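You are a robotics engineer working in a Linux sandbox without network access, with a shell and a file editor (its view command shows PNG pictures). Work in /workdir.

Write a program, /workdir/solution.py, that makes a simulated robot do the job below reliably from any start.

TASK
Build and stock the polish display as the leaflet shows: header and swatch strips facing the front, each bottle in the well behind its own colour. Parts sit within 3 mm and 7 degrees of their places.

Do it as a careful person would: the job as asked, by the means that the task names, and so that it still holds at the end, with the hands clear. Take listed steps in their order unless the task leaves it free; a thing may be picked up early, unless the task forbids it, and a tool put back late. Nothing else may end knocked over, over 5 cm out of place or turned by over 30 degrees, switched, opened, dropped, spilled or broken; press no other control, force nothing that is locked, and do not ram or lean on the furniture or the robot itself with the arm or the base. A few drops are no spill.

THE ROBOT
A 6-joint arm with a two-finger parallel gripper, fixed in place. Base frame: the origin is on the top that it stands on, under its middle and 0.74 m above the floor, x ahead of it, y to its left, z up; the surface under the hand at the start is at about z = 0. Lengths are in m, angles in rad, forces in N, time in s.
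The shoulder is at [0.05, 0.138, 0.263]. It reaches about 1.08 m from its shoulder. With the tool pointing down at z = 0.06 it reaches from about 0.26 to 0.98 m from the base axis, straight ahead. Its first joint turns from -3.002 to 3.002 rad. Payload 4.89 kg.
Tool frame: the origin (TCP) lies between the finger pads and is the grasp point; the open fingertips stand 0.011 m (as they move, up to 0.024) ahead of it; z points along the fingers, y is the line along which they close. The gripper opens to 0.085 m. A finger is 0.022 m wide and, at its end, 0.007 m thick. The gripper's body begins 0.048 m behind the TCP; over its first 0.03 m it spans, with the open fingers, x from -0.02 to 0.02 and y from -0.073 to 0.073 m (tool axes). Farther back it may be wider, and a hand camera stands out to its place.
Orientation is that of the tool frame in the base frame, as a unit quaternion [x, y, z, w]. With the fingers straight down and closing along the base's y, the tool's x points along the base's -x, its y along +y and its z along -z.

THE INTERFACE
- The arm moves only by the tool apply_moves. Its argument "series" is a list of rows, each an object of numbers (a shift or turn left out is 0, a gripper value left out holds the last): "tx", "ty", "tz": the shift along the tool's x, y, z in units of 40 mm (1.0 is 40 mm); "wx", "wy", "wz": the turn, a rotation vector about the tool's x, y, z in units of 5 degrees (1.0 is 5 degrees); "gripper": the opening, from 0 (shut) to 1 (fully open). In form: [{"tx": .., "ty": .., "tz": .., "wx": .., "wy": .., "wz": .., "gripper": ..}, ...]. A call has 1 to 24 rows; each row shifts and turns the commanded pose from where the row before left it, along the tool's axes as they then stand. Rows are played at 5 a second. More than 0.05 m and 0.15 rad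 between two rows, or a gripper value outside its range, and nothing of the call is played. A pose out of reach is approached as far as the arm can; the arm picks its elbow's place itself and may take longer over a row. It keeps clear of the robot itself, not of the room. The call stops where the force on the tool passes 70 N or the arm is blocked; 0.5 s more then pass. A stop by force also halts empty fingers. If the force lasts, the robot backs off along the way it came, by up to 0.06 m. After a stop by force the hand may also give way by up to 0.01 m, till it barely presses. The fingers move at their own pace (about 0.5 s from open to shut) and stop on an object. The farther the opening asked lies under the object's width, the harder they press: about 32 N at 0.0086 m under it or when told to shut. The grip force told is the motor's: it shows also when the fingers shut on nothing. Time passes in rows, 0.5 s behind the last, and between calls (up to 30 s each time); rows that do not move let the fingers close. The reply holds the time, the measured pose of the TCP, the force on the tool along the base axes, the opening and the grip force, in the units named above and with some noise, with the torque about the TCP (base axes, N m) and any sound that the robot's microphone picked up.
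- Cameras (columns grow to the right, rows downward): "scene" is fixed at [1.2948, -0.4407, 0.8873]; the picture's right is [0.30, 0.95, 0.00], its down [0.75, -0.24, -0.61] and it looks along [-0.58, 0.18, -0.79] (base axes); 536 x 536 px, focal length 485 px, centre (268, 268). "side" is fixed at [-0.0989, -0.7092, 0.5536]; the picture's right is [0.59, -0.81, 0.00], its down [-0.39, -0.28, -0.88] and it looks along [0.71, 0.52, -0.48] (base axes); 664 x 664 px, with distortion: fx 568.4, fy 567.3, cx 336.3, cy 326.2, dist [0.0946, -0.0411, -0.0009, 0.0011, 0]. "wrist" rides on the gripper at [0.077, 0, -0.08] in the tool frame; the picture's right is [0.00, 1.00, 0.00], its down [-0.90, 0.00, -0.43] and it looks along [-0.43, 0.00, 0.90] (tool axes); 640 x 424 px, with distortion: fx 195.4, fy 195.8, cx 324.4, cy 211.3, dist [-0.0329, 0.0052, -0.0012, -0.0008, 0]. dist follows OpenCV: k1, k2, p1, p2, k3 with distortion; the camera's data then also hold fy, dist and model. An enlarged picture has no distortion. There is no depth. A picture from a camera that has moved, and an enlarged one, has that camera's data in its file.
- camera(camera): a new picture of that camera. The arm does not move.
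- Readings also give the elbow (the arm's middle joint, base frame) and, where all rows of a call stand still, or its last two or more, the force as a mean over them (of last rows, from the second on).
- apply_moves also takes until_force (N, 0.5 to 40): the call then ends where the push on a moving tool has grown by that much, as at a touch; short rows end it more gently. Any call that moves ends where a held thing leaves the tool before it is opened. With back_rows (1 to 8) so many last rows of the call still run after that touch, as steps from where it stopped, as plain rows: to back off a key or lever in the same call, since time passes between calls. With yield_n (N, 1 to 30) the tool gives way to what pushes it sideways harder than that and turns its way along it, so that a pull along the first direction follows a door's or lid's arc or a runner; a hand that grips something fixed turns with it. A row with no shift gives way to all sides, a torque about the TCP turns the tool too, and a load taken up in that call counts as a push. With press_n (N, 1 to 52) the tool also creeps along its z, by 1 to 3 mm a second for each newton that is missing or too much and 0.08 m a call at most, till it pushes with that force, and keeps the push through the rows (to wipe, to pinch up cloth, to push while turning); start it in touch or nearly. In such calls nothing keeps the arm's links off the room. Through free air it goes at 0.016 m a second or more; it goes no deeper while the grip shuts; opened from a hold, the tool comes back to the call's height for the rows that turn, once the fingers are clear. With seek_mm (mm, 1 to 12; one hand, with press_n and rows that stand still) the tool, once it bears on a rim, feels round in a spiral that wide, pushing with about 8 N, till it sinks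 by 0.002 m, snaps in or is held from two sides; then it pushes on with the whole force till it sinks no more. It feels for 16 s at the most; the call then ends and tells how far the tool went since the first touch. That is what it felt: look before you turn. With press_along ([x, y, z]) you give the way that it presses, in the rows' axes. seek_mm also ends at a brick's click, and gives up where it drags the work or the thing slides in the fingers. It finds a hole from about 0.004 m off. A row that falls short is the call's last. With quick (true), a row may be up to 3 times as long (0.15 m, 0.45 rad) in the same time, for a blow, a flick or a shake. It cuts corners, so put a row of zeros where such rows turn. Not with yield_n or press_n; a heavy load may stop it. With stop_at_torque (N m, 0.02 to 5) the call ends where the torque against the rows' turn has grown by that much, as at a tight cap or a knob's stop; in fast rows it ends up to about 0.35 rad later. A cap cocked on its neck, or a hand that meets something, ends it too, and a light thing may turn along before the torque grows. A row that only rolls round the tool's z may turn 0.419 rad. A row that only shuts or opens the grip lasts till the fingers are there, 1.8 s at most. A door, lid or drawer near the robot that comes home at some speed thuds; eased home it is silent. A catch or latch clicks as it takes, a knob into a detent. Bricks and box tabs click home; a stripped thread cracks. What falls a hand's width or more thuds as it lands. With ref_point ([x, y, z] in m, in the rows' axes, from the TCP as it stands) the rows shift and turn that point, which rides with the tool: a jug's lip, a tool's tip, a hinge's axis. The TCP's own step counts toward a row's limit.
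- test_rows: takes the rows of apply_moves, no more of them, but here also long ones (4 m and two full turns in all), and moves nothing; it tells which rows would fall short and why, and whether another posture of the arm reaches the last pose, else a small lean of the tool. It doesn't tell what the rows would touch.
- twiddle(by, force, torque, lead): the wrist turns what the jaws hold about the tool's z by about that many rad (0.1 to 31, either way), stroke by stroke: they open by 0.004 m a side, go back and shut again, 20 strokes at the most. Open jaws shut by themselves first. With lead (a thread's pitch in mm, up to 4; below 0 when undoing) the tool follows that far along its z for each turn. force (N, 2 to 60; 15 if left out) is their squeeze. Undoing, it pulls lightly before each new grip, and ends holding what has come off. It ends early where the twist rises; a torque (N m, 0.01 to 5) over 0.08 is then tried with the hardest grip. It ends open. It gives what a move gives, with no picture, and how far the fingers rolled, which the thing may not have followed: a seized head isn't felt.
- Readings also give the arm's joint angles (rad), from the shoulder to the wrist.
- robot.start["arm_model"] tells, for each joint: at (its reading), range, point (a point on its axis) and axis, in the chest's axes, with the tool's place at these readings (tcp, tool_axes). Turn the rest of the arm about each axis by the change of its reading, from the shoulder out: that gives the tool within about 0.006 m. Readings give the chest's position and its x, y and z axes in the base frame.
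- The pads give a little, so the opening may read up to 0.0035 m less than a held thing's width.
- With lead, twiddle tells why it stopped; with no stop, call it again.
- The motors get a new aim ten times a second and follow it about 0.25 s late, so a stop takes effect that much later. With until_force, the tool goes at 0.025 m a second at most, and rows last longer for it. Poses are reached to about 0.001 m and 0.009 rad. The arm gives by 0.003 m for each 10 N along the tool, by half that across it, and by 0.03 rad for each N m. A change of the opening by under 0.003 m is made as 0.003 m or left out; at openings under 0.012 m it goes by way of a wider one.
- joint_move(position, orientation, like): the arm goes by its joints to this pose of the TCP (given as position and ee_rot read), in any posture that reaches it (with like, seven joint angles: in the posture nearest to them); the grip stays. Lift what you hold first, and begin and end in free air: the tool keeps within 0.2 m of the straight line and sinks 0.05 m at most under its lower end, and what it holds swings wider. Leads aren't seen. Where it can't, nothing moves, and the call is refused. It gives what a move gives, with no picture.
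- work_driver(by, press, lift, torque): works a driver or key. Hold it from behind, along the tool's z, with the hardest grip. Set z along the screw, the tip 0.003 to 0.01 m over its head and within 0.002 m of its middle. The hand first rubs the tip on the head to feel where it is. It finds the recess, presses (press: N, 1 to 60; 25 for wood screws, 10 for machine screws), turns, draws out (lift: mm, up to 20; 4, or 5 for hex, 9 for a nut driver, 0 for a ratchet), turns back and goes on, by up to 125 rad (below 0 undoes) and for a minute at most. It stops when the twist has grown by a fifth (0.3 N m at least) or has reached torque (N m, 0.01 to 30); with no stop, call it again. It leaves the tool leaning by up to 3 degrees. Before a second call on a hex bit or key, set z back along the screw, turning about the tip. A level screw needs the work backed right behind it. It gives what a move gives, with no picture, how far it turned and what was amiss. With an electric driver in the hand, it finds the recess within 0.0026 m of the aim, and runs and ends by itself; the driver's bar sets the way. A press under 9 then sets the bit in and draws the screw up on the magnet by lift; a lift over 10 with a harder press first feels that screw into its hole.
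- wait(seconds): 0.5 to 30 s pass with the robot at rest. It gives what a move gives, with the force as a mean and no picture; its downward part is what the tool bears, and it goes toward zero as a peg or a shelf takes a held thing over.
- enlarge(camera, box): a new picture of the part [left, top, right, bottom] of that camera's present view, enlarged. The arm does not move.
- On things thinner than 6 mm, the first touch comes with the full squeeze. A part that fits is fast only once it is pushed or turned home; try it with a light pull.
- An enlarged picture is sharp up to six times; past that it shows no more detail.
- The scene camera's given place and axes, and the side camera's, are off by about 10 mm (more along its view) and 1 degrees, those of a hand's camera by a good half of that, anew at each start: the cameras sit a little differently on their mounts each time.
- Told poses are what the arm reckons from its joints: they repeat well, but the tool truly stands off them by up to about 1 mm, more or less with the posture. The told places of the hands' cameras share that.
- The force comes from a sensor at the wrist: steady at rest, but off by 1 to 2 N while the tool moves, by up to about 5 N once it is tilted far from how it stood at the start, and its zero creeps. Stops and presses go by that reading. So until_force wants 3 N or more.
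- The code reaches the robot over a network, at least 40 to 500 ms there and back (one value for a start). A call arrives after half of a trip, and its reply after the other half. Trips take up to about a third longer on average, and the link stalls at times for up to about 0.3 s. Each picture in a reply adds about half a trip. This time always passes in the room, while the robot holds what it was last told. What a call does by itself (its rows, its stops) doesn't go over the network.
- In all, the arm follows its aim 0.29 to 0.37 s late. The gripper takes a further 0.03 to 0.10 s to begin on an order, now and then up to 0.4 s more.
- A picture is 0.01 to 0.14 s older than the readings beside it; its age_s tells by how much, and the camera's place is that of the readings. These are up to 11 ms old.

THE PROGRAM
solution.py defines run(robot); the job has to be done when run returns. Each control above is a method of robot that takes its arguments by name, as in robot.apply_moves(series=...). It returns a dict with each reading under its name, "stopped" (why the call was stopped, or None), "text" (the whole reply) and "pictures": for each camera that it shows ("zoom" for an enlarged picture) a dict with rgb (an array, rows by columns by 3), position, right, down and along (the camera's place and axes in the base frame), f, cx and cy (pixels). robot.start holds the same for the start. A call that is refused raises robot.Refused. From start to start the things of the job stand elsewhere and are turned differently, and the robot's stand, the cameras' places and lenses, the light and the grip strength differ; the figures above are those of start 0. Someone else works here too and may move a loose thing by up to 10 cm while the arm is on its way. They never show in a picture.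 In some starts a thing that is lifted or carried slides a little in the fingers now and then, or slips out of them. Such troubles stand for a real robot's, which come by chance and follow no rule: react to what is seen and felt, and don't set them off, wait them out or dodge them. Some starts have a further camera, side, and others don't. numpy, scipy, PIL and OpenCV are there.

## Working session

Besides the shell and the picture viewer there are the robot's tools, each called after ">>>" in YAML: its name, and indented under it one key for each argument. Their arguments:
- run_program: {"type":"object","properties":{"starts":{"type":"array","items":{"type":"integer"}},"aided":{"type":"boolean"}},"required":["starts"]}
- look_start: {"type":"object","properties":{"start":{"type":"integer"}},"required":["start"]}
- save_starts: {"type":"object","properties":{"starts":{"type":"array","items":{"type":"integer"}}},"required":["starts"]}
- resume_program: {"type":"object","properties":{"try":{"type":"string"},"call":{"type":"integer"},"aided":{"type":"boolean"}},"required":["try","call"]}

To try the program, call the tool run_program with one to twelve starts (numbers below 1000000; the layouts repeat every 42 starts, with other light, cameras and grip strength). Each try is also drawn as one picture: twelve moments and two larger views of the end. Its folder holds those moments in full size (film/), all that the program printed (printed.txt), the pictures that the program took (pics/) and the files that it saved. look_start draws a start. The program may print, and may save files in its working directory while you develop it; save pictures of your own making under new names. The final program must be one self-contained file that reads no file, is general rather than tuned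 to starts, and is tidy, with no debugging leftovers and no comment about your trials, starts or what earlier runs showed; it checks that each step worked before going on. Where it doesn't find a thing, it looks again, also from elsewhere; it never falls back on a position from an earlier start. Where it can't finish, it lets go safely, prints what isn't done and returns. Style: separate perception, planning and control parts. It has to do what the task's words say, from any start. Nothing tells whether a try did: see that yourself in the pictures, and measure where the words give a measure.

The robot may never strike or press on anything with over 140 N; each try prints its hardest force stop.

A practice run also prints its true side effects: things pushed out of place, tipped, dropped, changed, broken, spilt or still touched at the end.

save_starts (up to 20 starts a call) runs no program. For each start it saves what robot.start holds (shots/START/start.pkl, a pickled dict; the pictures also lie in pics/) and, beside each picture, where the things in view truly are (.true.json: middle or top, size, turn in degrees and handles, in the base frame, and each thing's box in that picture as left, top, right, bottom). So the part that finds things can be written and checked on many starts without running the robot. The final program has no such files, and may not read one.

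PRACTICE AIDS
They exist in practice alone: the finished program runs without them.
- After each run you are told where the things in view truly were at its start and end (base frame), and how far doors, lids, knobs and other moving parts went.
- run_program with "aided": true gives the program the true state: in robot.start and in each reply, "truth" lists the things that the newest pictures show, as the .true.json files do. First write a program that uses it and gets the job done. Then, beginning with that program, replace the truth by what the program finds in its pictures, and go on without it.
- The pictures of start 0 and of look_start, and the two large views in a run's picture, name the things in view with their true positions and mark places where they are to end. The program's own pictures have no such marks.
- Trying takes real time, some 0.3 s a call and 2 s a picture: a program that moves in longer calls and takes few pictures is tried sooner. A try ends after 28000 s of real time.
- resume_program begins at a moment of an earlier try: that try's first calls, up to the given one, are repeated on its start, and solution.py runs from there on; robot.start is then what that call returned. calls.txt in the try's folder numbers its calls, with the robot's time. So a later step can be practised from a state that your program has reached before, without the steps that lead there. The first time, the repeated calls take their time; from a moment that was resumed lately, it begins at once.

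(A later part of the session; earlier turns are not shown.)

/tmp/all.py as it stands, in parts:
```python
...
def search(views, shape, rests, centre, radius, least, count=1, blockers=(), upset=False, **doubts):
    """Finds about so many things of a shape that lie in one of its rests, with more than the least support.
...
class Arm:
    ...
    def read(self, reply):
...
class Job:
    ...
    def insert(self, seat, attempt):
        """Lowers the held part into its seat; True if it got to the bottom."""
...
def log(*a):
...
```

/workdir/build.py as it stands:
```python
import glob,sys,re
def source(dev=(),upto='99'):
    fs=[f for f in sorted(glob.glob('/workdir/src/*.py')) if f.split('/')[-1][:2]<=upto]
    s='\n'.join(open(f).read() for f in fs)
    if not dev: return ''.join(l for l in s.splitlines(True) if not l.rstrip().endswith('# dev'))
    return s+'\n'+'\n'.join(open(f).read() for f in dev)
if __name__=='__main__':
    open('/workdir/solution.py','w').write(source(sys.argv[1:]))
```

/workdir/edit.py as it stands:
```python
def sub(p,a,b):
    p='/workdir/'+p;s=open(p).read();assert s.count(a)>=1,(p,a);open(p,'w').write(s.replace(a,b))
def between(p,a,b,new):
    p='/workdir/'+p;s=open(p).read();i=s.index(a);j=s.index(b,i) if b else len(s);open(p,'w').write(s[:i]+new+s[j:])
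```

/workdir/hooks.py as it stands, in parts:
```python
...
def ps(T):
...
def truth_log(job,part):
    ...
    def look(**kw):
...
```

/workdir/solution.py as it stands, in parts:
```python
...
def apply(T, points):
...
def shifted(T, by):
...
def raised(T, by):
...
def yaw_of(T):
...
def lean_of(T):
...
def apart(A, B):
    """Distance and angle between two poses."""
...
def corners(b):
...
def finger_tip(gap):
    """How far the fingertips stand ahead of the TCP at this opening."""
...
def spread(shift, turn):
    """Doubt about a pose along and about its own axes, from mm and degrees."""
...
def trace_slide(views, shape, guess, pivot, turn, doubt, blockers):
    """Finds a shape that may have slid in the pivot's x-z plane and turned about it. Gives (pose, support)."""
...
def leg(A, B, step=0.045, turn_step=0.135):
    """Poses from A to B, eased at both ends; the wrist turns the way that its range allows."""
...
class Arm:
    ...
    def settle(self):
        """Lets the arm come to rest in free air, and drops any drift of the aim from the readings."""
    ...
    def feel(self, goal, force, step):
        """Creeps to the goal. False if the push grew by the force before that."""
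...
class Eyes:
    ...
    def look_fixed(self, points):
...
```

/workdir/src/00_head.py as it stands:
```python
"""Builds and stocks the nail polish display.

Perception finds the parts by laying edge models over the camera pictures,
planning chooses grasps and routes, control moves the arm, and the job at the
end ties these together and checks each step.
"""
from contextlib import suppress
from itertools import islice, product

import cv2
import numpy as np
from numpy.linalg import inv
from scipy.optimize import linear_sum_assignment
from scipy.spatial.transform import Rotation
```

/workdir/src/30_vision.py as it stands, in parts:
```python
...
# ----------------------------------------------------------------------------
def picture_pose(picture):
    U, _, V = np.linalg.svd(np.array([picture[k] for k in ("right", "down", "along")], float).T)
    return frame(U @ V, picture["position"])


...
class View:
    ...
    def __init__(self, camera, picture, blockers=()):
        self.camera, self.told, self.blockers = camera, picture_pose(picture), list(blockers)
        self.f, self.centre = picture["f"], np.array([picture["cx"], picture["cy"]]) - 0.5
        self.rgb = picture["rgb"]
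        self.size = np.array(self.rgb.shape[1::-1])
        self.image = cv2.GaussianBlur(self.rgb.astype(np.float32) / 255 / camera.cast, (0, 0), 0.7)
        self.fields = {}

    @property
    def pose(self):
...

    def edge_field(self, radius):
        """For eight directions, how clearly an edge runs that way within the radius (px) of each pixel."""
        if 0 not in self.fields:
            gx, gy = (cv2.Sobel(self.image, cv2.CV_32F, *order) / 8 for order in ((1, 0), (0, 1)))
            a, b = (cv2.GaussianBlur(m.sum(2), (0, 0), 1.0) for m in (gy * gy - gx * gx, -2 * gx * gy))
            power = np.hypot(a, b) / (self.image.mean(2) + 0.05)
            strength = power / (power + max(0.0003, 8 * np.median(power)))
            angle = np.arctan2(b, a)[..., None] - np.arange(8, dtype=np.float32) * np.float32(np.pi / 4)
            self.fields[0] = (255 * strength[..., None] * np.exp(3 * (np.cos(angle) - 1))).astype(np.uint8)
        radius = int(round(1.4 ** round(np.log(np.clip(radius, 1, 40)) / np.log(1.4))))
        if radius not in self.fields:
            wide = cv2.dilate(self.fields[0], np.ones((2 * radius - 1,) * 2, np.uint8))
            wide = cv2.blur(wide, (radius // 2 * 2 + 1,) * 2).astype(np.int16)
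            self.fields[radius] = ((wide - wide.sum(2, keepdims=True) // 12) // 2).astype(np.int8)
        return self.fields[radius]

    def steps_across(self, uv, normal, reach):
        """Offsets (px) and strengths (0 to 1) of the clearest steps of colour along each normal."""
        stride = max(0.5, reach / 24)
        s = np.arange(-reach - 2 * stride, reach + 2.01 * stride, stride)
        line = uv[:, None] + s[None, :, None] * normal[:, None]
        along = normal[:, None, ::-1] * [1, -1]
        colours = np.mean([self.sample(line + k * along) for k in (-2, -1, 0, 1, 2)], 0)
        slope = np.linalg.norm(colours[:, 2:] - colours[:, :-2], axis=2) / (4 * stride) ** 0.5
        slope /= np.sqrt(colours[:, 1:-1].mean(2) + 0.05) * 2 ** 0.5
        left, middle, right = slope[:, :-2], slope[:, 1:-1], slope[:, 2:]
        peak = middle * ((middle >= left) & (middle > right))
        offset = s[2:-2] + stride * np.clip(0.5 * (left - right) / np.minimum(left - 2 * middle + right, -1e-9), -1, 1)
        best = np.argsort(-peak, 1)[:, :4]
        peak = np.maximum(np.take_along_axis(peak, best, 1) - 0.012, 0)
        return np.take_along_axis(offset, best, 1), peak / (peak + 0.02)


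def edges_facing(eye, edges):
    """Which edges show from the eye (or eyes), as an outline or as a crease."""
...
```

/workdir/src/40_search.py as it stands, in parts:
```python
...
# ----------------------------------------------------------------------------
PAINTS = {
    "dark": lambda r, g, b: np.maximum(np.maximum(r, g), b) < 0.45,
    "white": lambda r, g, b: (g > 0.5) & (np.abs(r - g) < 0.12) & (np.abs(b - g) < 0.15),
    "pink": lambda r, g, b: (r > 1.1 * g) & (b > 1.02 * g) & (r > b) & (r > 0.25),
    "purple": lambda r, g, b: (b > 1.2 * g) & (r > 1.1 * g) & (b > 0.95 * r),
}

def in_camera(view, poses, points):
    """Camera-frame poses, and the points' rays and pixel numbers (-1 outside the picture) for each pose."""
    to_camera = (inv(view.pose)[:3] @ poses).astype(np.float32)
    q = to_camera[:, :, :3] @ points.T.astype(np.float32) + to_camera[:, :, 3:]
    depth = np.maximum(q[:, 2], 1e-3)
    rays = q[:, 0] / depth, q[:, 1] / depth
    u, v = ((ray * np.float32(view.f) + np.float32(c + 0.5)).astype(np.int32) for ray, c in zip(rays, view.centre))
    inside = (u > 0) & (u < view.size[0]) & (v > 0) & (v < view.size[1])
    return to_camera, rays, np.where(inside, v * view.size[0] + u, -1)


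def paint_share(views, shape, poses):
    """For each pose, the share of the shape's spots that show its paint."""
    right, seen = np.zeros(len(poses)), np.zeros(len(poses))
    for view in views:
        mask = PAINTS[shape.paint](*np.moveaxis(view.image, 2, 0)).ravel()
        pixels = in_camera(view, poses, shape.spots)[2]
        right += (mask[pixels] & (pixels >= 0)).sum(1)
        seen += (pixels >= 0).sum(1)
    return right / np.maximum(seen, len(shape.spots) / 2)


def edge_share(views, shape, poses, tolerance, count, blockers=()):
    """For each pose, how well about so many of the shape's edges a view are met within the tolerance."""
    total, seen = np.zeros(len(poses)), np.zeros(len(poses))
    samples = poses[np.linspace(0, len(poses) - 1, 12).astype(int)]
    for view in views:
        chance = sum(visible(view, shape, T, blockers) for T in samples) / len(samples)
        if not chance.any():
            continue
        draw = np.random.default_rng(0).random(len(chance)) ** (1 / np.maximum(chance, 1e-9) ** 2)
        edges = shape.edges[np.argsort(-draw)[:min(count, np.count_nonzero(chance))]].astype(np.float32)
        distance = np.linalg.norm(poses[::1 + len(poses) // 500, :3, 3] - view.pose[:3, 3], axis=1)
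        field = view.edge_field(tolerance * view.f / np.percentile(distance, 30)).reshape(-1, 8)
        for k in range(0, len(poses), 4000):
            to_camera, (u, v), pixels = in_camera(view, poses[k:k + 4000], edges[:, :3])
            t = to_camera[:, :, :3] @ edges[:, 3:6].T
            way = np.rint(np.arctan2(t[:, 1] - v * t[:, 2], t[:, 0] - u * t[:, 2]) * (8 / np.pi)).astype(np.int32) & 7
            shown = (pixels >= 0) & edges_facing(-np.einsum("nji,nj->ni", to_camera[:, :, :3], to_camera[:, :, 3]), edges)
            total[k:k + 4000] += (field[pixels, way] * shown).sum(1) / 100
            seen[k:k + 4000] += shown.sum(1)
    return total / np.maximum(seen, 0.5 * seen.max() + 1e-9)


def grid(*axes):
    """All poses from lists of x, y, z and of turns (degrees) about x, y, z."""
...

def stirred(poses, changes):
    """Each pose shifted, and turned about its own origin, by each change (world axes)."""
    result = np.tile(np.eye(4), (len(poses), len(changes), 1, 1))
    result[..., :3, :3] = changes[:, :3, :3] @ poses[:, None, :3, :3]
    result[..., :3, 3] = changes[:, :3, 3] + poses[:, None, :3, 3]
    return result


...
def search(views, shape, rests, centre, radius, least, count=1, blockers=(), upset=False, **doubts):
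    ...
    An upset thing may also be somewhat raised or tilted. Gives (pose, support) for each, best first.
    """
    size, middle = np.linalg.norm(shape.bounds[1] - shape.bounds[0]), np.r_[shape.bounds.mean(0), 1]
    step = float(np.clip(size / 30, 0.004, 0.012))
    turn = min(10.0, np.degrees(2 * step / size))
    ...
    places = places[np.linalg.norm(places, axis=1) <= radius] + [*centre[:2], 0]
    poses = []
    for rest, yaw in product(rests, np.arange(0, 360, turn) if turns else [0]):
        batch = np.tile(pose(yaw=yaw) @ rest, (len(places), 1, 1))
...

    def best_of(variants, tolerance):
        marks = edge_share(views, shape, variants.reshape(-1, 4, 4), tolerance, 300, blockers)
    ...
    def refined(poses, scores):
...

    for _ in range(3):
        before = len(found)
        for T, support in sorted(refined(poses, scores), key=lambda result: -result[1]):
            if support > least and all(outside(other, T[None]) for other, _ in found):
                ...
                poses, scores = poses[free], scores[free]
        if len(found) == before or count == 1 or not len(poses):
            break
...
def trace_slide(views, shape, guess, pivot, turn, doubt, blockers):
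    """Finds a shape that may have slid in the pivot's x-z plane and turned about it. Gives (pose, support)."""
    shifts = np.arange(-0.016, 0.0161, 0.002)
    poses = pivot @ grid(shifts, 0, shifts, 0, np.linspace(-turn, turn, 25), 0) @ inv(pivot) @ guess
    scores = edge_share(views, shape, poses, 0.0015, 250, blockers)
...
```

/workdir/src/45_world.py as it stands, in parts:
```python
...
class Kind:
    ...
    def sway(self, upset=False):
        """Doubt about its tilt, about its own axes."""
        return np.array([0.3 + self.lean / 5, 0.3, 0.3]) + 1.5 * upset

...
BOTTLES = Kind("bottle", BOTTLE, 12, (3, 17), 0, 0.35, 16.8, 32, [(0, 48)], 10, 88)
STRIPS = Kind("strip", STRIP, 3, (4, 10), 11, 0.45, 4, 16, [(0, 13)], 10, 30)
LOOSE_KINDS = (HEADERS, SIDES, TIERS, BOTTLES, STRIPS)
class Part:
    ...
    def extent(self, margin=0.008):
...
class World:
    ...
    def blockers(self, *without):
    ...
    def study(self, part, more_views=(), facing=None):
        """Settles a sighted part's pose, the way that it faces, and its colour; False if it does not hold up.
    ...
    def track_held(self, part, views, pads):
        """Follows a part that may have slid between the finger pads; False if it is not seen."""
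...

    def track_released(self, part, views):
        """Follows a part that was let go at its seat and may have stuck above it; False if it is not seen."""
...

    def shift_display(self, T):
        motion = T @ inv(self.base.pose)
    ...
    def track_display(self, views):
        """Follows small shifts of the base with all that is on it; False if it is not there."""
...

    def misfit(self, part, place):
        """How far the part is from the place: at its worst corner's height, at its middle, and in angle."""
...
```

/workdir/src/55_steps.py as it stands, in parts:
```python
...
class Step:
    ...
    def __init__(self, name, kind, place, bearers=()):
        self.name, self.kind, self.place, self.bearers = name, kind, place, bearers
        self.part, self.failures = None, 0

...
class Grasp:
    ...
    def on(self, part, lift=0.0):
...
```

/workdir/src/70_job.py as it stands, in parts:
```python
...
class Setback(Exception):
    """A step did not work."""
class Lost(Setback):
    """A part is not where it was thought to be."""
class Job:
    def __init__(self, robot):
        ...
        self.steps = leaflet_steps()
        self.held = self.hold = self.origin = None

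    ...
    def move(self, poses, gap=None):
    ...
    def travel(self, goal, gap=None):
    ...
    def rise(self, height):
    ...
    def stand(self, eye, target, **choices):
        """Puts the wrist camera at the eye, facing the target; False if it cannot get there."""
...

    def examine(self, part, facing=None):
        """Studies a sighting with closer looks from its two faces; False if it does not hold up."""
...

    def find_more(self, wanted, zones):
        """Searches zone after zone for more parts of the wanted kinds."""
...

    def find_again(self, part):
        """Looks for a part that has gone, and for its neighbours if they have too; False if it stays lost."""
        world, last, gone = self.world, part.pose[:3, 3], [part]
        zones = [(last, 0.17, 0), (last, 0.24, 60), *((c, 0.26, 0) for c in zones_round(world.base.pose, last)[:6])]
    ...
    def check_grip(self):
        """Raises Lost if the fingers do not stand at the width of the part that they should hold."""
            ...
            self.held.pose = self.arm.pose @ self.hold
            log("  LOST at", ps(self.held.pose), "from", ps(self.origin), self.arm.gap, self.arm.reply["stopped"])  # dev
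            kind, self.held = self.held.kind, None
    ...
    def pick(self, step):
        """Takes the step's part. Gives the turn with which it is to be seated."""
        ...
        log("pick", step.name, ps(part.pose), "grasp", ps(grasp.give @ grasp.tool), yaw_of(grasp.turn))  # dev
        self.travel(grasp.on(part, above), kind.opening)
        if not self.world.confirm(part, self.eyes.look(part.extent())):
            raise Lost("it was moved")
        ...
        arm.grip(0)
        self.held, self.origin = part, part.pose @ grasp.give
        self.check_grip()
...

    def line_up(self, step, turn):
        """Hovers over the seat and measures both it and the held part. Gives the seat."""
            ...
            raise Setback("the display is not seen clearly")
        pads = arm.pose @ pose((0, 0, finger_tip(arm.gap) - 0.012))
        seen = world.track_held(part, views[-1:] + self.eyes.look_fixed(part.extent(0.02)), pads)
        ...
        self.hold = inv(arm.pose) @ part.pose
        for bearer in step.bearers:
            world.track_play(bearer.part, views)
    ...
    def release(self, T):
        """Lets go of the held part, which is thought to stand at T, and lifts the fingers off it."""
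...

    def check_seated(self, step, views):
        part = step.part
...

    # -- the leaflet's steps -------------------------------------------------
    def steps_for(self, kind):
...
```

```bash
cd /workdir && grep -E "LOST|SETBACK|TRUTH|found again|zone|study|touch|seek" runs/019_start*/log.txt | sed 's/runs.019_start//; s/.log.txt//; s/the commanded pose.*//' | cut -c1-190
```

```text
13: 288 #47   touch (0.4 0.1 -3.8 | 0.1 0.1 -0.0)
13:1221 #210 SETBACK header it does not sit right (619.2 -134.7 265.4 | 6.1 -25.3 -179.5) 0.02
13:1235 #211 SETBACK header it was moved (641.3 -134.1 255.1 | -173.1 -25.3 179.2) 0.02
13:1246 #213 zone [ 0.63 -0.13  0.09] ['header'] [('header', 0.45)]
13:1262 #215 zone [ 0.63 -0.13  0.09] ['header'] []
13:1278 #217 zone [ 0.63 -0.09  0.  ] ['header'] [('header', 0.51)]
13:1295 #219 zone [ 0.3  -0.15  0.  ] ['header'] []
13:1312 #221 zone [ 0.96 -0.08  0.  ] ['header'] []
13:1329 #223 zone [ 0.66 -0.37 -0.  ] ['header'] [('header', 0.43)]
13:1349 #227   study header (598.6 -120.8 30.4 | 4.6 -4.4 -1.3) 0.1997 None
13:1360 #229 zone [ 0.33 -0.45  0.  ] ['header'] []
13:1375 #231 zone [ 0.99 -0.38 -0.  ] ['header'] []
29: 265 #38   LOST at (527.3 -236.9 49.2 | -84.7 -0.2 -0.2) from (1015.1 -266.9 3.2 | -5.3 -0.1 -0.2) 0.0 stopped in row 23: the held thing left the tool; 
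29: 268 #38 SETBACK right side it is not in the fingers (527.2 -229.7 195.9 | 95.4 25.3 -179.9) 0.022
29: 274 #38     TRUTH elsewhere stepped side [0.527, -0.236, 0.063] -85.0 0
29: 280 #40 zone [ 0.53 -0.24  0.05] ['side'] [('side', 0.54), ('side', 0.35)]
29: 296 #42 zone [ 0.53 -0.24  0.05] ['side'] [('side', 0.53), ('side', 0.49)]
29: 318 #44 zone [ 0.65 -0.33 -0.  ] ['side'] [('side', 0.53)]
29: 342 #46 zone [ 0.97 -0.27 -0.  ] ['side'] [('side', 0.47), ('side', 0.4), ('side', 0.37)]
29: 362 #48 zone [ 0.32 -0.33 -0.  ] ['side'] [('side', 0.47)]
29: 381 #50 zone [ 0.62 -0.05 -0.  ] ['side'] [('side', 0.53), ('side', 0.48)]
29: 402 #52 zone [ 0.95  0.03 -0.  ] ['side'] []
29: 422 #54 zone [ 0.29 -0.03 -0.  ] ['side'] []
33: 369 #55     TRUTH elsewhere display tier [0.968, -0.397, 0.023] 8.0 0
33: 369 #56 SETBACK top tier it was moved (957.3 -473.1 73.4 | -2.5 -35.1 -179.8) 0.0616
33: 381 #58 zone [ 0.97 -0.47  0.02] ['tier'] [('tier', 0.5)]
33: 397 #61   study tier (967.7 -397.2 16.4 | 8.2 -0.0 -0.1) 0.5587 None
33: 397 #61   found again tier (967.7 -397.2 16.4 | 8.2 -0.0 -0.1) 0.56 None None
33: 868 #136   LOST at (386.0 -436.4 33.4 | 119.4 0.0 -0.2) from (385.9 -436.5 3.3 | 119.4 0.0 -0.1) 0.0 stopped in row 4: the held thing left the tool; 
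33: 871 #136 SETBACK bottle 1 of the middle row it is not in the fingers (387.9 -440.2 157.7 | 119.5 -10.2 179.8) 0.032
33: 882 #138 zone [ 0.39 -0.44  0.03] ['bottle'] [('bottle', 0.68), ('bottle', 0.66), ('bottle', 0.64), ('bottle', 0.63), ('bottle', 0.62), ('bottle', 0.59)]
33: 901 #142   study bottle (386.6 -436.5 3.2 | 54.8 0.1 0.1) 0.6169 [-0.93 -1.26 -0.69]
33: 901 #142   found again bottle (386.6 -436.5 3.2 | 54.8 0.1 0.1) 0.62 [-0.93 -1.26 -0.69] [-0.91 -1.26 -0.66]
5: 408 #65   LOST at (639.4 -309.9 33.5 | -0.1 -0.1 0.6) from (640.1 -308.3 4.0 | 0.0 -0.1 1.0) 0.0 stopped in row 4: the held thing left the tool; 
5: 412 #65 SETBACK bottom strip it is not in the fingers (633.7 -310.6 123.5 | -0.2 -9.9 -179.4) 0.016
5: 423 #67 zone [ 0.64 -0.31  0.03] ['strip'] [('strip', 0.76), ('strip', 0.75), ('strip', 0.66), ('strip', 0.57), ('strip', 0.55), ('strip', 0.53)]
5: 445 #71   study strip (640.1 -307.9 3.9 | 0.0 -0.1 1.5) 0.6667 [-0.74 -0.8  -0.94]
5: 445 #71   found again strip (640.1 -307.9 3.9 | 0.0 -0.1 1.5) 0.67 [-0.74 -0.8  -0.94] [-0.79 -0.85 -0.99]
5:1040 #172   LOST at (219.3 -336.4 32.9 | 105.3 -0.0 -0.0) from (219.0 -336.4 2.9 | 105.1 -0.0 0.1) 0.0 None
5:1043 #172 SETBACK bottle 1 of the top row it is not in the fingers (220.5 -340.4 157.0 | 105.3 -9.8 180.0) 0.0319
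5:1056 #174 zone [ 0.22 -0.34  0.03] ['bottle'] [('bottle', 0.79), ('bottle', 0.69), ('bottle', 0.4)]
5:1082 #178   study bottle (218.8 -337.5 3.0 | 36.4 -0.1 0.2) 0.6416 [-0.3 -0.3 -0.3]
5:1082 #178   found again bottle (218.8 -337.5 3.0 | 36.4 -0.1 0.2) 0.64 [-0.3 -0.3 -0.3] [-0.36 -0.37 -0.39]
5:1168 #188   LOST at (324.7 -132.3 33.3 | 136.0 -0.1 -0.2) from (324.7 -132.3 3.4 | 135.8 -0.1 -0.1) 0.0 stopped in row 4: the held thing left the tool; 
5:1172 #188 SETBACK bottle 2 of the top row it is not in the fingers (328.2 -135.9 157.1 | 136.1 -10.2 179.8) 0.0319
5:1184 #190 zone [ 0.32 -0.13  0.03] ['bottle'] [('bottle', 0.76), ('bottle', 0.7), ('bottle', 0.68)]
5:1206 #194   study bottle (325.3 -132.7 3.4 | 143.4 -0.0 -0.0) 0.6483 [-0.44 -0.62 -0.79]
5:1206 #194   found again bottle (325.3 -132.7 3.4 | 143.4 -0.0 -0.0) 0.65 [-0.44 -0.62 -0.79] [-0.56 -0.77 -0.93]
8: 217 #29     TRUTH elsewhere stepped side [0.456, -0.146, 0.081] 91.0 1
8: 311 #46     TRUTH elsewhere display tier [0.897, -0.223, 0.023] 5.0 0
8: 311 #47 SETBACK middle tier it was moved (896.3 -272.0 76.8 | 8.0 -0.2 179.9) 0.0612
8: 326 #49 zone [ 0.9  -0.27  0.02] ['tier'] [('tier', 0.57), ('tier', 0.53)]
8: 349 #53   study tier (896.8 -223.1 16.1 | 4.7 0.1 -0.2) 0.5719 None
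8: 349 #53   found again tier (896.8 -223.1 16.1 | 4.7 0.1 -0.2) 0.57 None None
9: 429 #55     TRUTH elsewhere display tier [0.947, -0.398, 0.023] 0.0 0
9: 429 #56 SETBACK top tier it was moved (920.0 -457.1 74.3 | 0.8 -19.6 179.9) 0.0616
9: 444 #58 zone [ 0.93 -0.46  0.02] ['tier'] [('tier', 0.47)]
9: 462 #61   study tier (947.4 -398.2 16.0 | 0.4 0.0 0.2) 0.5267 None
9: 462 #61   found again tier (947.4 -398.2 16.0 | 0.4 0.0 0.2) 0.53 None None
9: 678 #89 SETBACK top strip it was moved (565.0 -444.2 78.6 | 3.3 -10.1 178.7) 0.0161
9: 693 #91 zone [ 0.57 -0.45  0.  ] ['strip'] [('strip', 0.84), ('strip', 0.58), ('strip', 0.5), ('strip', 0.5)]
9: 718 #95   study strip (570.8 -474.6 6.8 | 2.8 0.0 17.3) 0.3024 [-0.58 -0.56 -0.51]
9: 735 #99   study strip (567.9 -409.6 9.0 | 2.8 -0.1 -24.5) 0.3445 [-0.34 -0.31 -0.28]
9: 752 #101 zone [ 0.57 -0.45  0.  ] ['strip'] [('strip', 0.61), ('strip', 0.49), ('strip', 0.48), ('strip', 0.48), ('strip', 0.47)]
9: 782 #105   study strip (569.1 -438.0 5.8 | 2.8 0.0 34.1) 0.5791 [nan nan nan]
9: 782 #105   found again strip (569.1 -438.0 5.8 | 2.8 0.0 34.1) 0.58 [nan nan nan] [-0.93 -1.11 -1.69]
9:1347 #180   LOST at (262.0 -301.9 33.6 | 103.5 -0.0 0.1) from (262.6 -301.7 3.9 | 103.4 -0.2 -0.1) 0.0 stopped in row 4: the held thing left the tool; 
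9:1351 #180 SETBACK bottle 4 of the middle row it is not in the fingers (263.2 -305.9 158.4 | 103.4 -10.1 -179.9) 0.0319
9:1365 #182 zone [ 0.26 -0.3   0.03] ['bottle'] [('bottle', 0.69), ('bottle', 0.65), ('bottle', 0.65), ('bottle', 0.64), ('bottle', 0.58)]
9:1387 #186   study bottle (261.9 -302.1 3.6 | -35.6 -0.1 -0.2) 0.6223 [-1.33 -0.81 -1.31]
9:1387 #186   found again bottle (261.9 -302.1 3.6 | -35.6 -0.1 -0.2) 0.62 [-1.33 -0.81 -1.31] [-1.41 -0.86 -1.4 ]
```

```bash
cd /workdir && grep -nE "header" -A12 runs/019_start13/log.txt | sed -n '/pick header/,+22p' | cut -c1-170 | head -30; python - <<'EOF'
import cv2,glob
for f in sorted(glob.glob('/workdir/runs/019_start4/pics/*zoom.png')): print(cv2.imread(f).shape[:2],end=' ')
EOF
echo; grep -hE "stir" runs/019_start*/log.txt | wc -l;  grep -hE "stir" runs/019_start*/log.txt | head -8; grep -h -A12 "pick header" runs/019_start*/log.txt | grep -E "seated|down" | cut -c1-150
```

```text
204:1166 #201 pick header (948.9 -150.9 4.4 | 1.7 0.0 2.0) grasp (-10.5 0.0 125.1 | 0.0 -25.0 180.0) 0.0
205:1183 #202   confirm header (-0.6 0.8 -0.0 | -0.0 0.0 0.3) 0.6
206-1203 #204   display (0.0 -0.1 0.0 | 0.0 -0.0 -0.0) 0.52
207-1203 #206   in hand (0.0 0.0 -0.6 | 0.0 0.0 -0.1) 0.62
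208:1203 #206     truth header [-0.35 -0.14 -0.06] yaw -0.2 tilt 0
209-1203 #206   play side (0.0 -0.7 -0.5 | -0.1 -0.0 -0.1) 0.0
210-1203 #206   play side (0.4 -0.1 -0.2 | 0.2 -0.1 -0.3) 0.47
211-1215 #206   down (0.5 0.2 -0.3 | -0.0 -0.1 0.2) [-0.6  0.6  6.9] [-0.02, 0.09, 0.0] 
212-1221 #208   display (-0.2 -0.2 0.0 | -0.0 0.0 -0.0) 0.53
213-1221 #210   seated (0.1 0.8 -3.5 | 0.4 0.1 0.6) 0.49 [-3.38  3.54  0.71]
214:1221 #210     truth header [ 0.22 -1.25  2.96] yaw -0.7 tilt 2
215:1221 #210 SETBACK header it does not sit right (619.2 -134.7 265.4 | 6.1 -25.3 -179.5) 0.02
216:1221 #210 pick header (630.4 -133.0 85.1 | 6.7 0.2 0.8) grasp (10.5 -0.0 125.1 | 180.0 -25.0 180.0) 0.0
217:1235 #211   confirm header (-0.2 -0.2 0.0 | 0.8 0.0 0.0) 0.35
218:1235 #211 SETBACK header it was moved (641.3 -134.1 255.1 | -173.1 -25.3 179.2) 0.02
219:1246 #213 zone [ 0.63 -0.13  0.09] ['header'] [('header', 0.45)]
220:1262 #215 zone [ 0.63 -0.13  0.09] ['header'] []
221:1278 #217 zone [ 0.63 -0.09  0.  ] ['header'] [('header', 0.51)]
222:1295 #219 zone [ 0.3  -0.15  0.  ] ['header'] []
223:1312 #221 zone [ 0.96 -0.08  0.  ] ['header'] []
224:1329 #223 zone [ 0.66 -0.37 -0.  ] ['header'] [('header', 0.43)]
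225:1349 #227   study header (598.6 -120.8 30.4 | 4.6 -4.4 -1.3) 0.1997 None
226:1360 #229 zone [ 0.33 -0.45  0.  ] ['header'] []
(536, 536) (422, 640) (422, 640) (422, 640) (422, 640) (422, 640) (422, 640) (422, 640) (422, 640) (422, 640) (422, 640) (422, 640) (422, 640) (422, 640) (422, 640) (422, 640) (422, 640) (536, 536) (536, 536) (536, 536) (664, 664) (664, 664) (664, 664) 
13
 467 #98   stir (-0.5 -0.2 -1.1 | -0.1 -0.1 -0.0) [-0.7  0.4  4. ] [0.13, 0.08, -0.01]
 578 #98   stir (-0.9 -0.2 -0.9 | -0.0 0.0 0.2) [-2.   1.1  5.5] [0.08, -0.04, 0.06]
 678 #116   stir (-1.4 -0.2 0.1 | 0.0 0.5 0.0) [-1.9  1.6  6.8] [-0.01, 0.02, 0.04]
 732 #125   stir (0.4 -0.8 -0.8 | -0.0 -0.3 -0.2) [-2.   1.   5.5] [0.02, -0.06, 0.0]
 578 #98   stir (1.2 0.1 -0.3 | 0.0 -0.3 -0.0) [-0.8 -0.5  6.2] [0.22, 0.09, -0.01]
 631 #107   stir (0.1 0.7 0.3 | 0.1 -0.1 0.2) [-1.3  1.1  8.4] [0.1, 0.09, -0.01]
 683 #116   stir (-1.1 -0.2 -0.1 | -0.3 0.1 -0.1) [0.4 0.7 1.4] [-0.06, 0.09, 0.01]
 734 #125   stir (-0.6 0.4 0.5 | 0.0 -0.1 -0.1) [-1.   0.9  7.7] [0.07, 0.21, 0.01]
 986 #206   down (0.3 0.3 0.1 | 0.1 -0.2 0.1) [-2.   0.1  8.4] [-0.05, -0.05, 0.02] 
 991 #210   seated (1.1 0.3 -2.0 | 0.1 0.1 0.3) 0.53 [-1.79  2.3   0.35]
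1215 #206   down (0.5 0.2 -0.3 | -0.0 -0.1 0.2) [-0.6  0.6  6.9] [-0.02, 0.09, 0.0] 
1221 #210   seated (0.1 0.8 -3.5 | 0.4 0.1 0.6) 0.49 [-3.38  3.54  0.71]
1185 #206   down (0.8 -0.6 0.2 | 0.2 -0.1 -0.3) [-0.9  0.1  7. ] [0.15, -0.04, 0.03] 
1190 #210   seated (2.0 -1.1 1.1 | -0.0 -0.1 -1.2) 0.44 [1.43 2.14 1.24]
1341 #219   down (-0.6 0.4 -0.9 | -0.0 0.0 -0.0) [-1.  -0.7  5.8] [0.05, 0.0, -0.09] 
1346 #223   seated (-1.2 2.4 -1.2 | 0.1 0.1 1.9) 0.5 [-0.78  1.66  1.91]
1414 #226   down (0.6 -1.3 0.7 | -0.2 -0.2 -0.3) [-1.3  1.3  9.3] [-0.09, -0.01, 0.05] 
1420 #230   seated (0.4 -1.1 1.1 | -0.0 -0.1 0.3) 0.62 [1.23 1.74 0.27]
1256 #206   down (0.4 -0.0 -0.1 | -0.0 -0.2 -0.1) [-1.2  2.2  6.3] [-0.19, -0.15, -0.05] 
1262 #210   seated (1.1 0.0 0.0 | -0.2 -0.1 -0.0) 0.66 [0.33 0.94 0.23]
1409 #213   down (0.4 0.7 0.3 | -0.1 -0.2 0.3) [-0.7 -0.1  6.7] [0.04, -0.25, -0.01] 
1416 #217   seated (-2.0 0.5 -0.7 | -0.0 -0.3 0.8) 0.52 [-0.01  2.49  0.84]
1765 #236   down (0.3 0.1 -0.6 | -0.1 -0.2 -0.2) [-1.1  0.6  7.3] [0.09, 0.09, -0.05] 
1772 #240   seated (0.6 0.8 -1.3 | -0.1 -0.1 1.3) 0.65 [-1.06  1.5   1.29]
```

```bash
cd /workdir && python - <<'EOF'
import glob,re
for f in sorted(glob.glob('runs/01[89]_start*/log.txt')):
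    name=None
    for l in open(f):
        if ' pick ' in l: name=l.split('pick ')[1].split(' (')[0]
        m=re.search(r'in hand \((.*?)\|(.*?)\) (\S+)',l)
        if m:
            a=[float(x) for x in m[1].split()];b=[float(x) for x in m[2].split()]
            if max(map(abs,a))>2 or max(map(abs,b))>1.5 or float(m[3])<0.4: print(f[5:-8],name,a,b,m[3])
EOF
grep -A8 "pick right side" runs/019_start29/log.txt | cut -c1-200 | head; sed -n '/^7[0-9] /p' runs/019_start29/calls.txt | head -0; grep -n "" runs/019_start29/calls.txt | awk '$2>235 && $2<270' | cut -c1-80
```

```text
018_start2 header [-3.2, 0.1, -3.2] [0.1, -0.2, 0.0] 0.61
018_start33 bottle 1 of the top row [-0.1, -0.1, -17.1] [0.0, -0.1, 0.1] 0.58
018_start4 bottle 4 of the bottom row [-0.0, 0.2, -5.0] [0.0, -0.3, 0.1] 0.66
018_start5 middle tier [0.2, -0.1, -2.3] [0.0, 0.2, -0.1] 0.59
018_start7 header [-2.5, 0.1, -4.6] [-0.1, -0.2, -0.1] 0.57
018_start8 bottle 4 of the bottom row [1.9, 0.1, 0.5] [-0.0, -1.8, 0.0] 0.64
018_start8 bottle 2 of the middle row [0.2, 0.1, -3.2] [0.0, -0.3, 0.0] 0.65
019_start1 right side [-1.6, 0.0, -4.4] [-0.1, 1.0, 0.1] 0.62
019_start1 middle tier [-0.2, -0.2, -2.7] [-0.1, 0.1, 0.0] 0.68
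019_start1 middle strip [0.1, -0.3, -2.2] [0.0, -0.0, 0.0] 0.72
019_start30 header [-2.7, 0.1, -0.3] [0.2, 0.1, 0.0] 0.62
019_start33 top tier [-0.9, 0.0, -7.7] [-0.1, 2.1, 0.0] 0.59
019_start33 header [-0.8, 0.3, -3.9] [-0.0, 0.6, 0.2] 0.59
019_start5 right side [-0.4, -0.2, -6.7] [-0.2, 0.5, -0.2] 0.63
019_start5 bottle 3 of the bottom row [0.6, -0.1, -5.1] [0.0, -0.5, -0.1] 0.67
019_start8 left side [-0.8, 0.8, -17.4] [-0.1, 0.0, 0.1] 0.6
019_start9 left side [-1.7, 0.1, -4.6] [-0.1, 0.8, 0.1] 0.58
019_start9 middle tier [-0.6, -0.2, -6.1] [-0.1, 0.0, -0.0] 0.62
019_start9 top tier [-1.0, -0.3, -10.2] [0.0, 2.7, 0.0] 0.58
019_start9 bottle 3 of the top row [0.0, 0.2, -3.6] [0.0, -0.2, 0.1] 0.57
 222 #37 pick right side (1014.6 -267.4 3.3 | -5.3 -0.1 -0.0) grasp (-6.5 -0.0 97.1 | 180.0 25.0 180.0) 0.0
 247 #38   confirm side (0.5 0.6 -0.1 | 0.0 -0.0 -0.2) 0.53
 265 #38   LOST at (527.3 -236.9 49.2 | -84.7 -0.2 -0.2) from (1015.1 -266.9 3.2 | -5.3 -0.1 -0.2) 0.0 stopped in row 23: the held thing left the tool; the commanded pose is now the measured one
 268 #38 SETBACK right side it is not in the fingers (527.2 -229.7 195.9 | 95.4 25.3 -179.9) 0.022
 274 #38     TRUTH elsewhere stepped side [0.527, -0.236, 0.063] -85.0 0
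 280 #40 zone [ 0.53 -0.24  0.05] ['side'] [('side', 0.54), ('side', 0.35)]
 296 #42 zone [ 0.53 -0.24  0.05] ['side'] [('side', 0.53), ('side', 0.49)]
 318 #44 zone [ 0.65 -0.33 -0.  ] ['side'] [('side', 0.53)]
 342 #46 zone [ 0.97 -0.27 -0.  ] ['side'] [('side', 0.47), ('side', 0.4), ('side', 0.37)]
106:106 236.5 s test_rows
107:107 237.7 s test_rows
108:108 238.8 s test_rows
109:109 239.7 s test_rows
110:110 240.4 s test_rows
111:111 245.4 s apply_moves
112:112 246.9 s wait
113:113 247.3 s enlarge
114:114 249.2 s apply_moves
115:115 252.2 s apply_moves
116:116 253.7 s wait
117:117 255.1 s apply_moves
118:118 257.0 s apply_moves
119:119 258.6 s wait
120:120 259.4 s test_rows
121:121 265.0 s apply_moves
122:122 266.5 s apply_moves
123:123 268.3 s apply_moves
124:124 269.0 s test_rows
```

```bash
cd /workdir && cat > /tmp/e3.py <<'EOF'
import sys;sys.path.insert(0,'/workdir')
from edit import *
sub('src/00_head.py','from itertools import','from functools import lru_cache\nfrom itertools import')
# --- memory
sub('src/30_vision.py','        self.rgb = picture["rgb"]\n        self.size = np.array(self.rgb.shape[1::-1])\n        self.image = cv2.GaussianBlur(self.rgb.astype(np.float32) / 255 / camera.cast, (0, 0), 0.7)\n        self.fields = {}\n',
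 '        self.rgb = picture["rgb"]  # dev\n        self.size = np.array(picture["rgb"].shape[1::-1])\n        self.image = cv2.GaussianBlur(picture["rgb"].astype(np.float32) / 255 / camera.cast, (0, 0), 0.7)\n')
between('src/30_vision.py','    def edge_field(self','    def steps_across','''    @lru_cache(maxsize=6)
    def edge_map(self):
        """For eight directions, how clearly an edge runs that way through each pixel."""
        gx, gy = (cv2.Sobel(self.image, cv2.CV_32F, *order) / 8 for order in ((1, 0), (0, 1)))
        a, b = (cv2.GaussianBlur(m.sum(2), (0, 0), 1.0) for m in (gy * gy - gx * gx, -2 * gx * gy))
        power = np.hypot(a, b) / (self.image.mean(2) + 0.05)
        strength = power / (power + max(0.0003, 8 * np.median(power)))
        angle = np.arctan2(b, a)[..., None] - np.arange(8, dtype=np.float32) * np.float32(np.pi / 4)
        return (255 * strength[..., None] * np.exp(3 * (np.cos(angle) - 1))).astype(np.uint8)

    @lru_cache(maxsize=12)
    def edge_field(self, radius):
        """The edge map spread over a radius (px); clutter that runs all ways counts for less."""
        wide = cv2.dilate(self.edge_map(), np.ones((2 * radius - 1,) * 2, np.uint8))
        wide = cv2.blur(wide, (radius // 2 * 2 + 1,) * 2).astype(np.int16)
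        return ((wide - wide.sum(2, keepdims=True, dtype=np.int16) // 12) // 2).astype(np.int8)

''')
between('src/40_search.py','        field = view.edge_field(','    return total / np.max','''        radius = np.clip(tolerance * view.f / np.percentile(distance, 30), 1, 40)
        field = view.edge_field(round(1.4 ** round(np.log(radius) / np.log(1.4)))).reshape(-1, 8)
        for batch in batches(len(poses), len(edges)):
            to_camera, (u, v), pixels = in_camera(view, poses[batch], edges[:, :3])
            t = to_camera[:, :, :3] @ edges[:, 3:6].T
            angle = np.arctan2(t[:, 1] - v * t[:, 2], t[:, 0] - u * t[:, 2])
            eyes = -np.einsum("nji,nj->ni", to_camera[:, :, :3], to_camera[:, :, 3])
            shown = (pixels >= 0) & edges_facing(eyes, edges)
            total[batch] += (field[pixels, np.rint(angle * (8 / np.pi)).astype(np.int32) & 7] * shown).sum(1) / 100
            seen[batch] += shown.sum(1)
''')
sub('src/40_search.py','def in_camera(','''def batches(count, weight):
    """Slices that cut a long list of poses into portions of a bearable size."""
    size = 200000 // weight
    return [slice(k, k + size) for k in range(0, count, size)]


def in_camera(''')
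between('src/40_search.py','def paint_share','def edge_share','''def painted(views, shape, poses):
    """The poses at which most of the shape's spots show its paint."""
    right, seen = np.zeros(len(poses)), np.zeros(len(poses))
    for view in views:
        pixels = in_camera(view, poses, shape.spots)[2]
        right += (view.paint_mask(shape.paint)[pixels] & (pixels >= 0)).sum(1)
        seen += (pixels >= 0).sum(1)
    return poses[right > 0.5 * np.maximum(seen, len(shape.spots) / 2)]


''')
s=open('/workdir/src/40_search.py').read();i=s.index('PAINTS = {');j=s.index('def batches');paints=s[i:j]
open('/workdir/src/40_search.py','w').write(s[:i]+s[j:])
sub('src/30_vision.py','def picture_pose',paints+'def picture_pose')
sub('src/30_vision.py','    @lru_cache(maxsize=6)\n    def edge_map','''    @lru_cache(maxsize=6)
    def paint_mask(self, paint):
        return PAINTS[paint](*np.moveaxis(self.image, 2, 0)).ravel()

    @lru_cache(maxsize=6)
    def edge_map''')
between('src/40_search.py','    poses = []\n    for rest, yaw','    def best_of','''    poses, scores, found = np.zeros((0, 4, 4)), np.zeros(0), []
    for rest in rests:
        laid = (laid_out(pose(yaw=yaw) @ rest, places) for yaw in (np.arange(0, 360, turn) if turns else [0]))
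        batch = np.concatenate([painted(views, shape, some) if shape.paint else some for some in laid])
        if len(batch):
            marks = edge_share(views, shape, batch, step, int(np.clip(3e6 / len(batch), 20, 200)), blockers)
            best = np.argsort(-marks)[:40000]
            poses, scores = np.concatenate([poses, batch[best]]), np.r_[scores, marks[best]]

''')
sub('src/40_search.py','def stirred(','''def laid_out(T, places):
    poses = np.tile(T.astype(np.float32), (len(places), 1, 1))
    poses[:, :3, 3] += places
    return poses


def stirred(''')
sub('src/40_search.py','''    for _ in range(3):
        before = len(found)
''','''    for _ in range(1 if count == 1 else 3):
        before = len(found)
''')
sub('src/40_search.py','sorted(refined(poses, scores), key=lambda result: -result[1]):','sorted(refined(poses, scores) if len(poses) else [], key=lambda result: -result[1]):')
sub('src/40_search.py','if len(found) == before or count == 1 or not len(poses):','if len(found) == before:')
sub('src/40_search.py','''    shifts = np.arange(-0.016, 0.0161, 0.002)
    poses = pivot @ grid(shifts, 0, shifts, 0,''','''    across, along = np.arange(-8, 9) * 0.002, np.arange(-3, 15) * 0.002
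    poses = pivot @ grid(across, 0, along, 0,''')
EOF
python /tmp/e3.py; python /tmp/mem.py | tail -11; sed -n '/^def search/,/^def resting/p' src/40_search.py
```

```text
start now 100 peak 102 MB  cpu 1.0
views now 228 peak 228 MB  cpu 1.6
base now 265 peak 281 MB  cpu 3.3
sight now 306 peak 339 MB  cpu 13.9
sight now 306 peak 339 MB  cpu 25.1
sight now 310 peak 344 MB  cpu 38.7
21
fixed now 306 peak 344 MB  cpu 42.8
fixed now 335 peak 362 MB  cpu 47.2
leaflet now 367 peak 367 MB  cpu 51.0
upset now 376 peak 441 MB  cpu 67.6
def search(views, shape, rests, centre, radius, least, count=1, blockers=(), upset=False, **doubts):
    """Finds about so many things of a shape that lie in one of its rests, with more than the least support.

    An upset thing may also be somewhat raised or tilted. Gives (pose, support) for each, best first.
    """
    size, middle = np.linalg.norm(shape.bounds[1] - shape.bounds[0]), np.r_[shape.bounds.mean(0), 1]
    step = float(np.clip(size / 30, 0.004, 0.012))
    turn = min(10.0, np.degrees(2 * step / size))
    turns = not (shape is BOTTLE and all(lean_of(T) < 45 for T in rests))
    places = grid(*[np.arange(-radius, radius + step, step)] * 2, 0, 0, 0, 0)[:, :3, 3]
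    places = places[np.linalg.norm(places, axis=1) <= radius] + [*centre[:2], 0]
    poses, scores, found = np.zeros((0, 4, 4)), np.zeros(0), []
    for rest in rests:
        laid = (laid_out(pose(yaw=yaw) @ rest, places) for yaw in (np.arange(0, 360, turn) if turns else [0]))
        batch = np.concatenate([painted(views, shape, some) if shape.paint else some for some in laid])
        if len(batch):
            marks = edge_share(views, shape, batch, step, int(np.clip(3e6 / len(batch), 20, 200)), blockers)
            best = np.argsort(-marks)[:40000]
            poses, scores = np.concatenate([poses, batch[best]]), np.r_[scores, marks[best]]

    def best_of(variants, tolerance):
        marks = edge_share(views, shape, variants.reshape(-1, 4, 4), tolerance, 300, blockers)
        marks = marks.reshape(variants.shape[:2])
        return variants[np.arange(len(variants)), marks.argmax(1)], marks.max(1)

    def refined(poses, scores):
        for keep, fraction in ((120 + 10 * count, 0.6), (35 + 5 * count, 0.35), (11 + 3 * count, 0.18)):
            shifts, angles = np.outer((step, turn), (-fraction, 0, fraction))
            poses = best_apart(poses, scores, 1.5 * step, keep, turns)
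            poses, scores = best_of(stirred(poses, grid(shifts, shifts, 0, 0, 0, angles if turns else 0)), shifts[2])
            if upset:
                poses, scores = best_of(stirred(poses, grid(0, 0, shifts, angles, angles, 0)), shifts[2])
        return [fit(views, shape, T, resting_doubt(T, **doubts), blockers)
                for T in best_apart(poses, scores, step, 5 + 2 * count, turns)]

    def outside(T, others):
        return distance_to((others @ middle)[:, :3], T, shape.bounds[None]) > 1.5 * step

    for _ in range(1 if count == 1 else 3):
        before = len(found)
        for T, support in sorted(refined(poses, scores) if len(poses) else [], key=lambda result: -result[1]):
            if support > least and all(outside(other, T[None]) for other, _ in found):
                found.append((T, support))
                free = outside(T, poses)
                poses, scores = poses[free], scores[free]
        if len(found) == before:
            break
    return sorted(found, key=lambda result: -result[1])


def resting_doubt(T, shift=5.0, lift=2.0, turn=3.0, lean=0.3):
```

```bash
cd /workdir && cat > /tmp/e4.py <<'EOF'
import sys;sys.path.insert(0,'/workdir')
from edit import *
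W='src/45_world.py';J='src/70_job.py'
sub(W,'np.array([0.3 + self.lean / 5, 0.3, 0.3])','np.array([2.6 if self.lean else 0.3, 0.3, 0.3])')
sub(W,'STRIP, 3, (4, 10), 11,','STRIP, 3, (4, 10), 18,')
between(W,'    def track_released','    def shift_display','''    def track_released(self, part, views, lean=0):
        """Follows a part that was let go over a slot or well, where it may stick or lean; False if it is not seen."""
        middle = pose(part.shape.bounds.mean(0))
        guesses = [part.pose @ pose(roll=roll) for roll in np.unique(np.linspace(-lean, lean, 9))]
        found = [trace_slide(views, part.shape, T, T @ middle, 12, spread(2, (3, 1.5, 1)), self.blockers(part))
                 for T in guesses]
        part.pose, part.support = max(found, key=lambda result: result[1])
        return part.support > part.kind.support

''')
between(W,'    def misfit',None,'''    def sits(self, part, place):
        """Whether the part is all the way down in its place, and in line with it."""
        error = inv(self.base.pose @ place) @ part.pose
        foot, middle = corners(part.shape.bounds * [1, 1, 0]), part.shape.bounds.mean(0)
        angle = lean_of(error) if part.kind is BOTTLES else apart(np.eye(4), error)[1]
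        log("  seated", ps(error), round(part.support, 2), np.array([apply(error, foot)[:, 2].max() * 1000, np.linalg.norm(apply(error, middle) - middle) * 1000, angle]))  # dev
        truth_log(None, part)  # dev
        return (apply(error, foot)[:, 2].max() < 0.003 and angle < 5
                and np.linalg.norm(apply(error, middle) - middle) < 0.0028)
''')
between(J,'    def examine','    def find_more','''    def close_views(self, part):
        """Pictures of a part from its two faces."""
        views, level = [], pose(part.pose[:3, 3], yaw_of(part.pose))
        for side in (-1, 1):
            if self.stand(apply(level, (0, side * 0.16, 0.25)), apply(part.pose, part.shape.bounds.mean(0))):
                views += self.eyes.look(part.extent(0.025))
        return views

    def examine(self, part, facing=None):
        """Studies a sighting with closer looks; False if it does not hold up."""
        return self.world.study(part, self.eyes.look_fixed(part.extent(0.03)) + self.close_views(part), facing)

''')
sub(J,'''    def find_again(self, part):
        """Looks for a part that has gone, and for its neighbours if they have too; False if it stays lost."""
''','''    def find_below(self, step):
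        """Looks for the step's part in the holder or the seat that it was last over; False if it is not there."""
        part, last = step.part, step.part.pose
        for T, lean in ((step.seat(self.world.base.pose), 0), (step.origin, part.kind.lean)):
            if T is not None and np.linalg.norm((T - last)[:2, 3]) < 0.03:
                part.pose = T
                views = self.close_views(part)
                seen = self.world.track_released(part, views, lean)
                log("  below", ps(inv(T) @ part.pose), len(views), round(part.support, 2))  # dev
                if seen:
                    return True
        part.pose = last
        return False

    def find_again(self, part):
        """Looks for a part that has gone, and for its neighbours if they have too; False if it stays lost."""
''')
sub('src/55_steps.py','self.part, self.failures = None, 0','self.part, self.origin, self.failures = None, None, 0')
sub(J,'self.held = self.hold = self.origin = None','self.held = self.hold = None')
sub(J,'"from", ps(self.origin), ','')
sub(J,'''        self.travel(grasp.on(part, above), kind.opening)
''','''        step.origin = part.pose
        self.travel(grasp.on(part, above), kind.opening)
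''')
between(J,'        self.held, self.origin = part','    def line_up','''        self.held, step.origin = part, part.pose @ grasp.give
        self.check_grip()
        self.move(leg(arm.aim, shifted(arm.aim, 0.03 * part.way_up), 0.02))
        arm.settle()
        self.check_grip()
        part.pose = arm.pose @ self.hold
        if self.measure_hold(self.eyes.look(part.extent(0.02))) > 0.006:
            raise Lost("it slid in the fingers")
        return grasp.turn

    def measure_hold(self, views):
        """Finds where the held part is in the fingers. Gives how far it has slid, NaN if it is not seen."""
        part, tool, before = self.held, self.arm.pose, self.hold
        if self.world.track_held(part, views, tool @ pose((0, 0, finger_tip(self.arm.gap) - 0.012))):
            self.hold = inv(tool) @ part.pose
        log("  in hand", len(views), ps(inv(tool @ before) @ part.pose), round(part.support, 2))  # dev
        truth_log(self, part)  # dev
        return np.nan if self.hold is before else np.linalg.norm((self.hold @ inv(before))[:3, 3])

''')
between(J,'        pads = arm.pose @','        for bearer in','''        if np.isnan(self.measure_hold(views[-1:] + self.eyes.look_fixed(part.extent(0.02)))):
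            raise Setback("the part is not seen in the fingers")
''')
between(J,'    def check_seated','    # -- the leaflet','''    def check_seated(self, step, turn):
        part, world, eyes = step.part, self.world, self.eyes
        views = eyes.look(world.base.extent()) + eyes.look(part.extent())
        world.track_display(views)
        part.pose = step.seat(world.base.pose) @ turn
        if not (world.track_released(part, views[-1:] + eyes.look_fixed(part.extent(0.02)))
                and world.sits(part, step.place)):
            raise Lost("it needs a closer look")

    def put(self, step, turn):
        for attempt in range(5):
            seat = self.line_up(step, turn)
            if self.insert(seat, attempt):
                self.release(seat)
                return self.check_seated(step, turn)
            self.rise(max(0.01, raised(seat @ inv(self.hold), step.kind.hover)[2, 3] - self.arm.aim[2, 3]))
        raise Setback("it does not go in")

    def put_back(self, origin):
        """Sets the held part down where it was taken from."""
        with suppress(Setback):
            self.travel(raised(origin @ inv(self.hold), 0.04))
            self.insert(origin, 1)
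        if self.held:
            self.arm.feel(raised(self.arm.aim, -self.arm.aim[2, 3]), 5, 0.01)
            self.release(self.arm.pose @ self.hold)

    def install(self, step):
        """Does one step, with a few tries."""
        part = step.part
        for _ in range(7):
            try:
                self.put(step, self.pick(step))
                break
            except Setback as setback:
                print(f"{step.name}: {setback}")
                log("SETBACK", step.name, setback, ps(self.arm.pose), self.arm.gap)  # dev
                step.failures += not isinstance(setback, Lost)
            if self.held:
                self.put_back(step.origin)
            if step.failures > 3 or not (self.find_below(step) or self.find_again(part)):
                return
            if self.world.sits(part, step.place):
                break
        else:
            return
        part.place = step.place

''')
EOF
python /tmp/e4.py; python build.py hooks.py; python -m pyflakes solution.py 2>/dev/null | head; grep -h "seated" runs/019_start*/log.txt | python -c "
import sys,re,numpy as np
print(np.sort([float(re.search(r'\) (\S+) \[',l)[1]) for l in sys.stdin])[:20])"; for k in side tier strip bottle header; do echo $k; grep -hE "pick|seated" runs/01[89]_start*/log.txt | awk -v k=$k '/pick/{on=($0~k)} /seated/&&on{print}' | sed 's/.*) \([0-9.]*\) \[.*/\1/' | sort -n | head -6 | tr '\n' ' '; done
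```

```text
[0.44 0.49 0.5  0.52 0.53 0.53 0.54 0.56 0.56 0.56 0.56 0.57 0.57 0.57
 0.57 0.57 0.58 0.58 0.58 0.58]
side
0.53 0.57 0.59 0.59 0.6 0.6 tier
0.6 0.6 0.6 0.6 0.6 0.61 strip
0.65 0.67 0.69 0.69 0.7 0.7 bottle
0.54 0.56 0.56 0.56 0.56 0.56 header
0.44 0.44 0.45 0.49 0.5 0.52 
```

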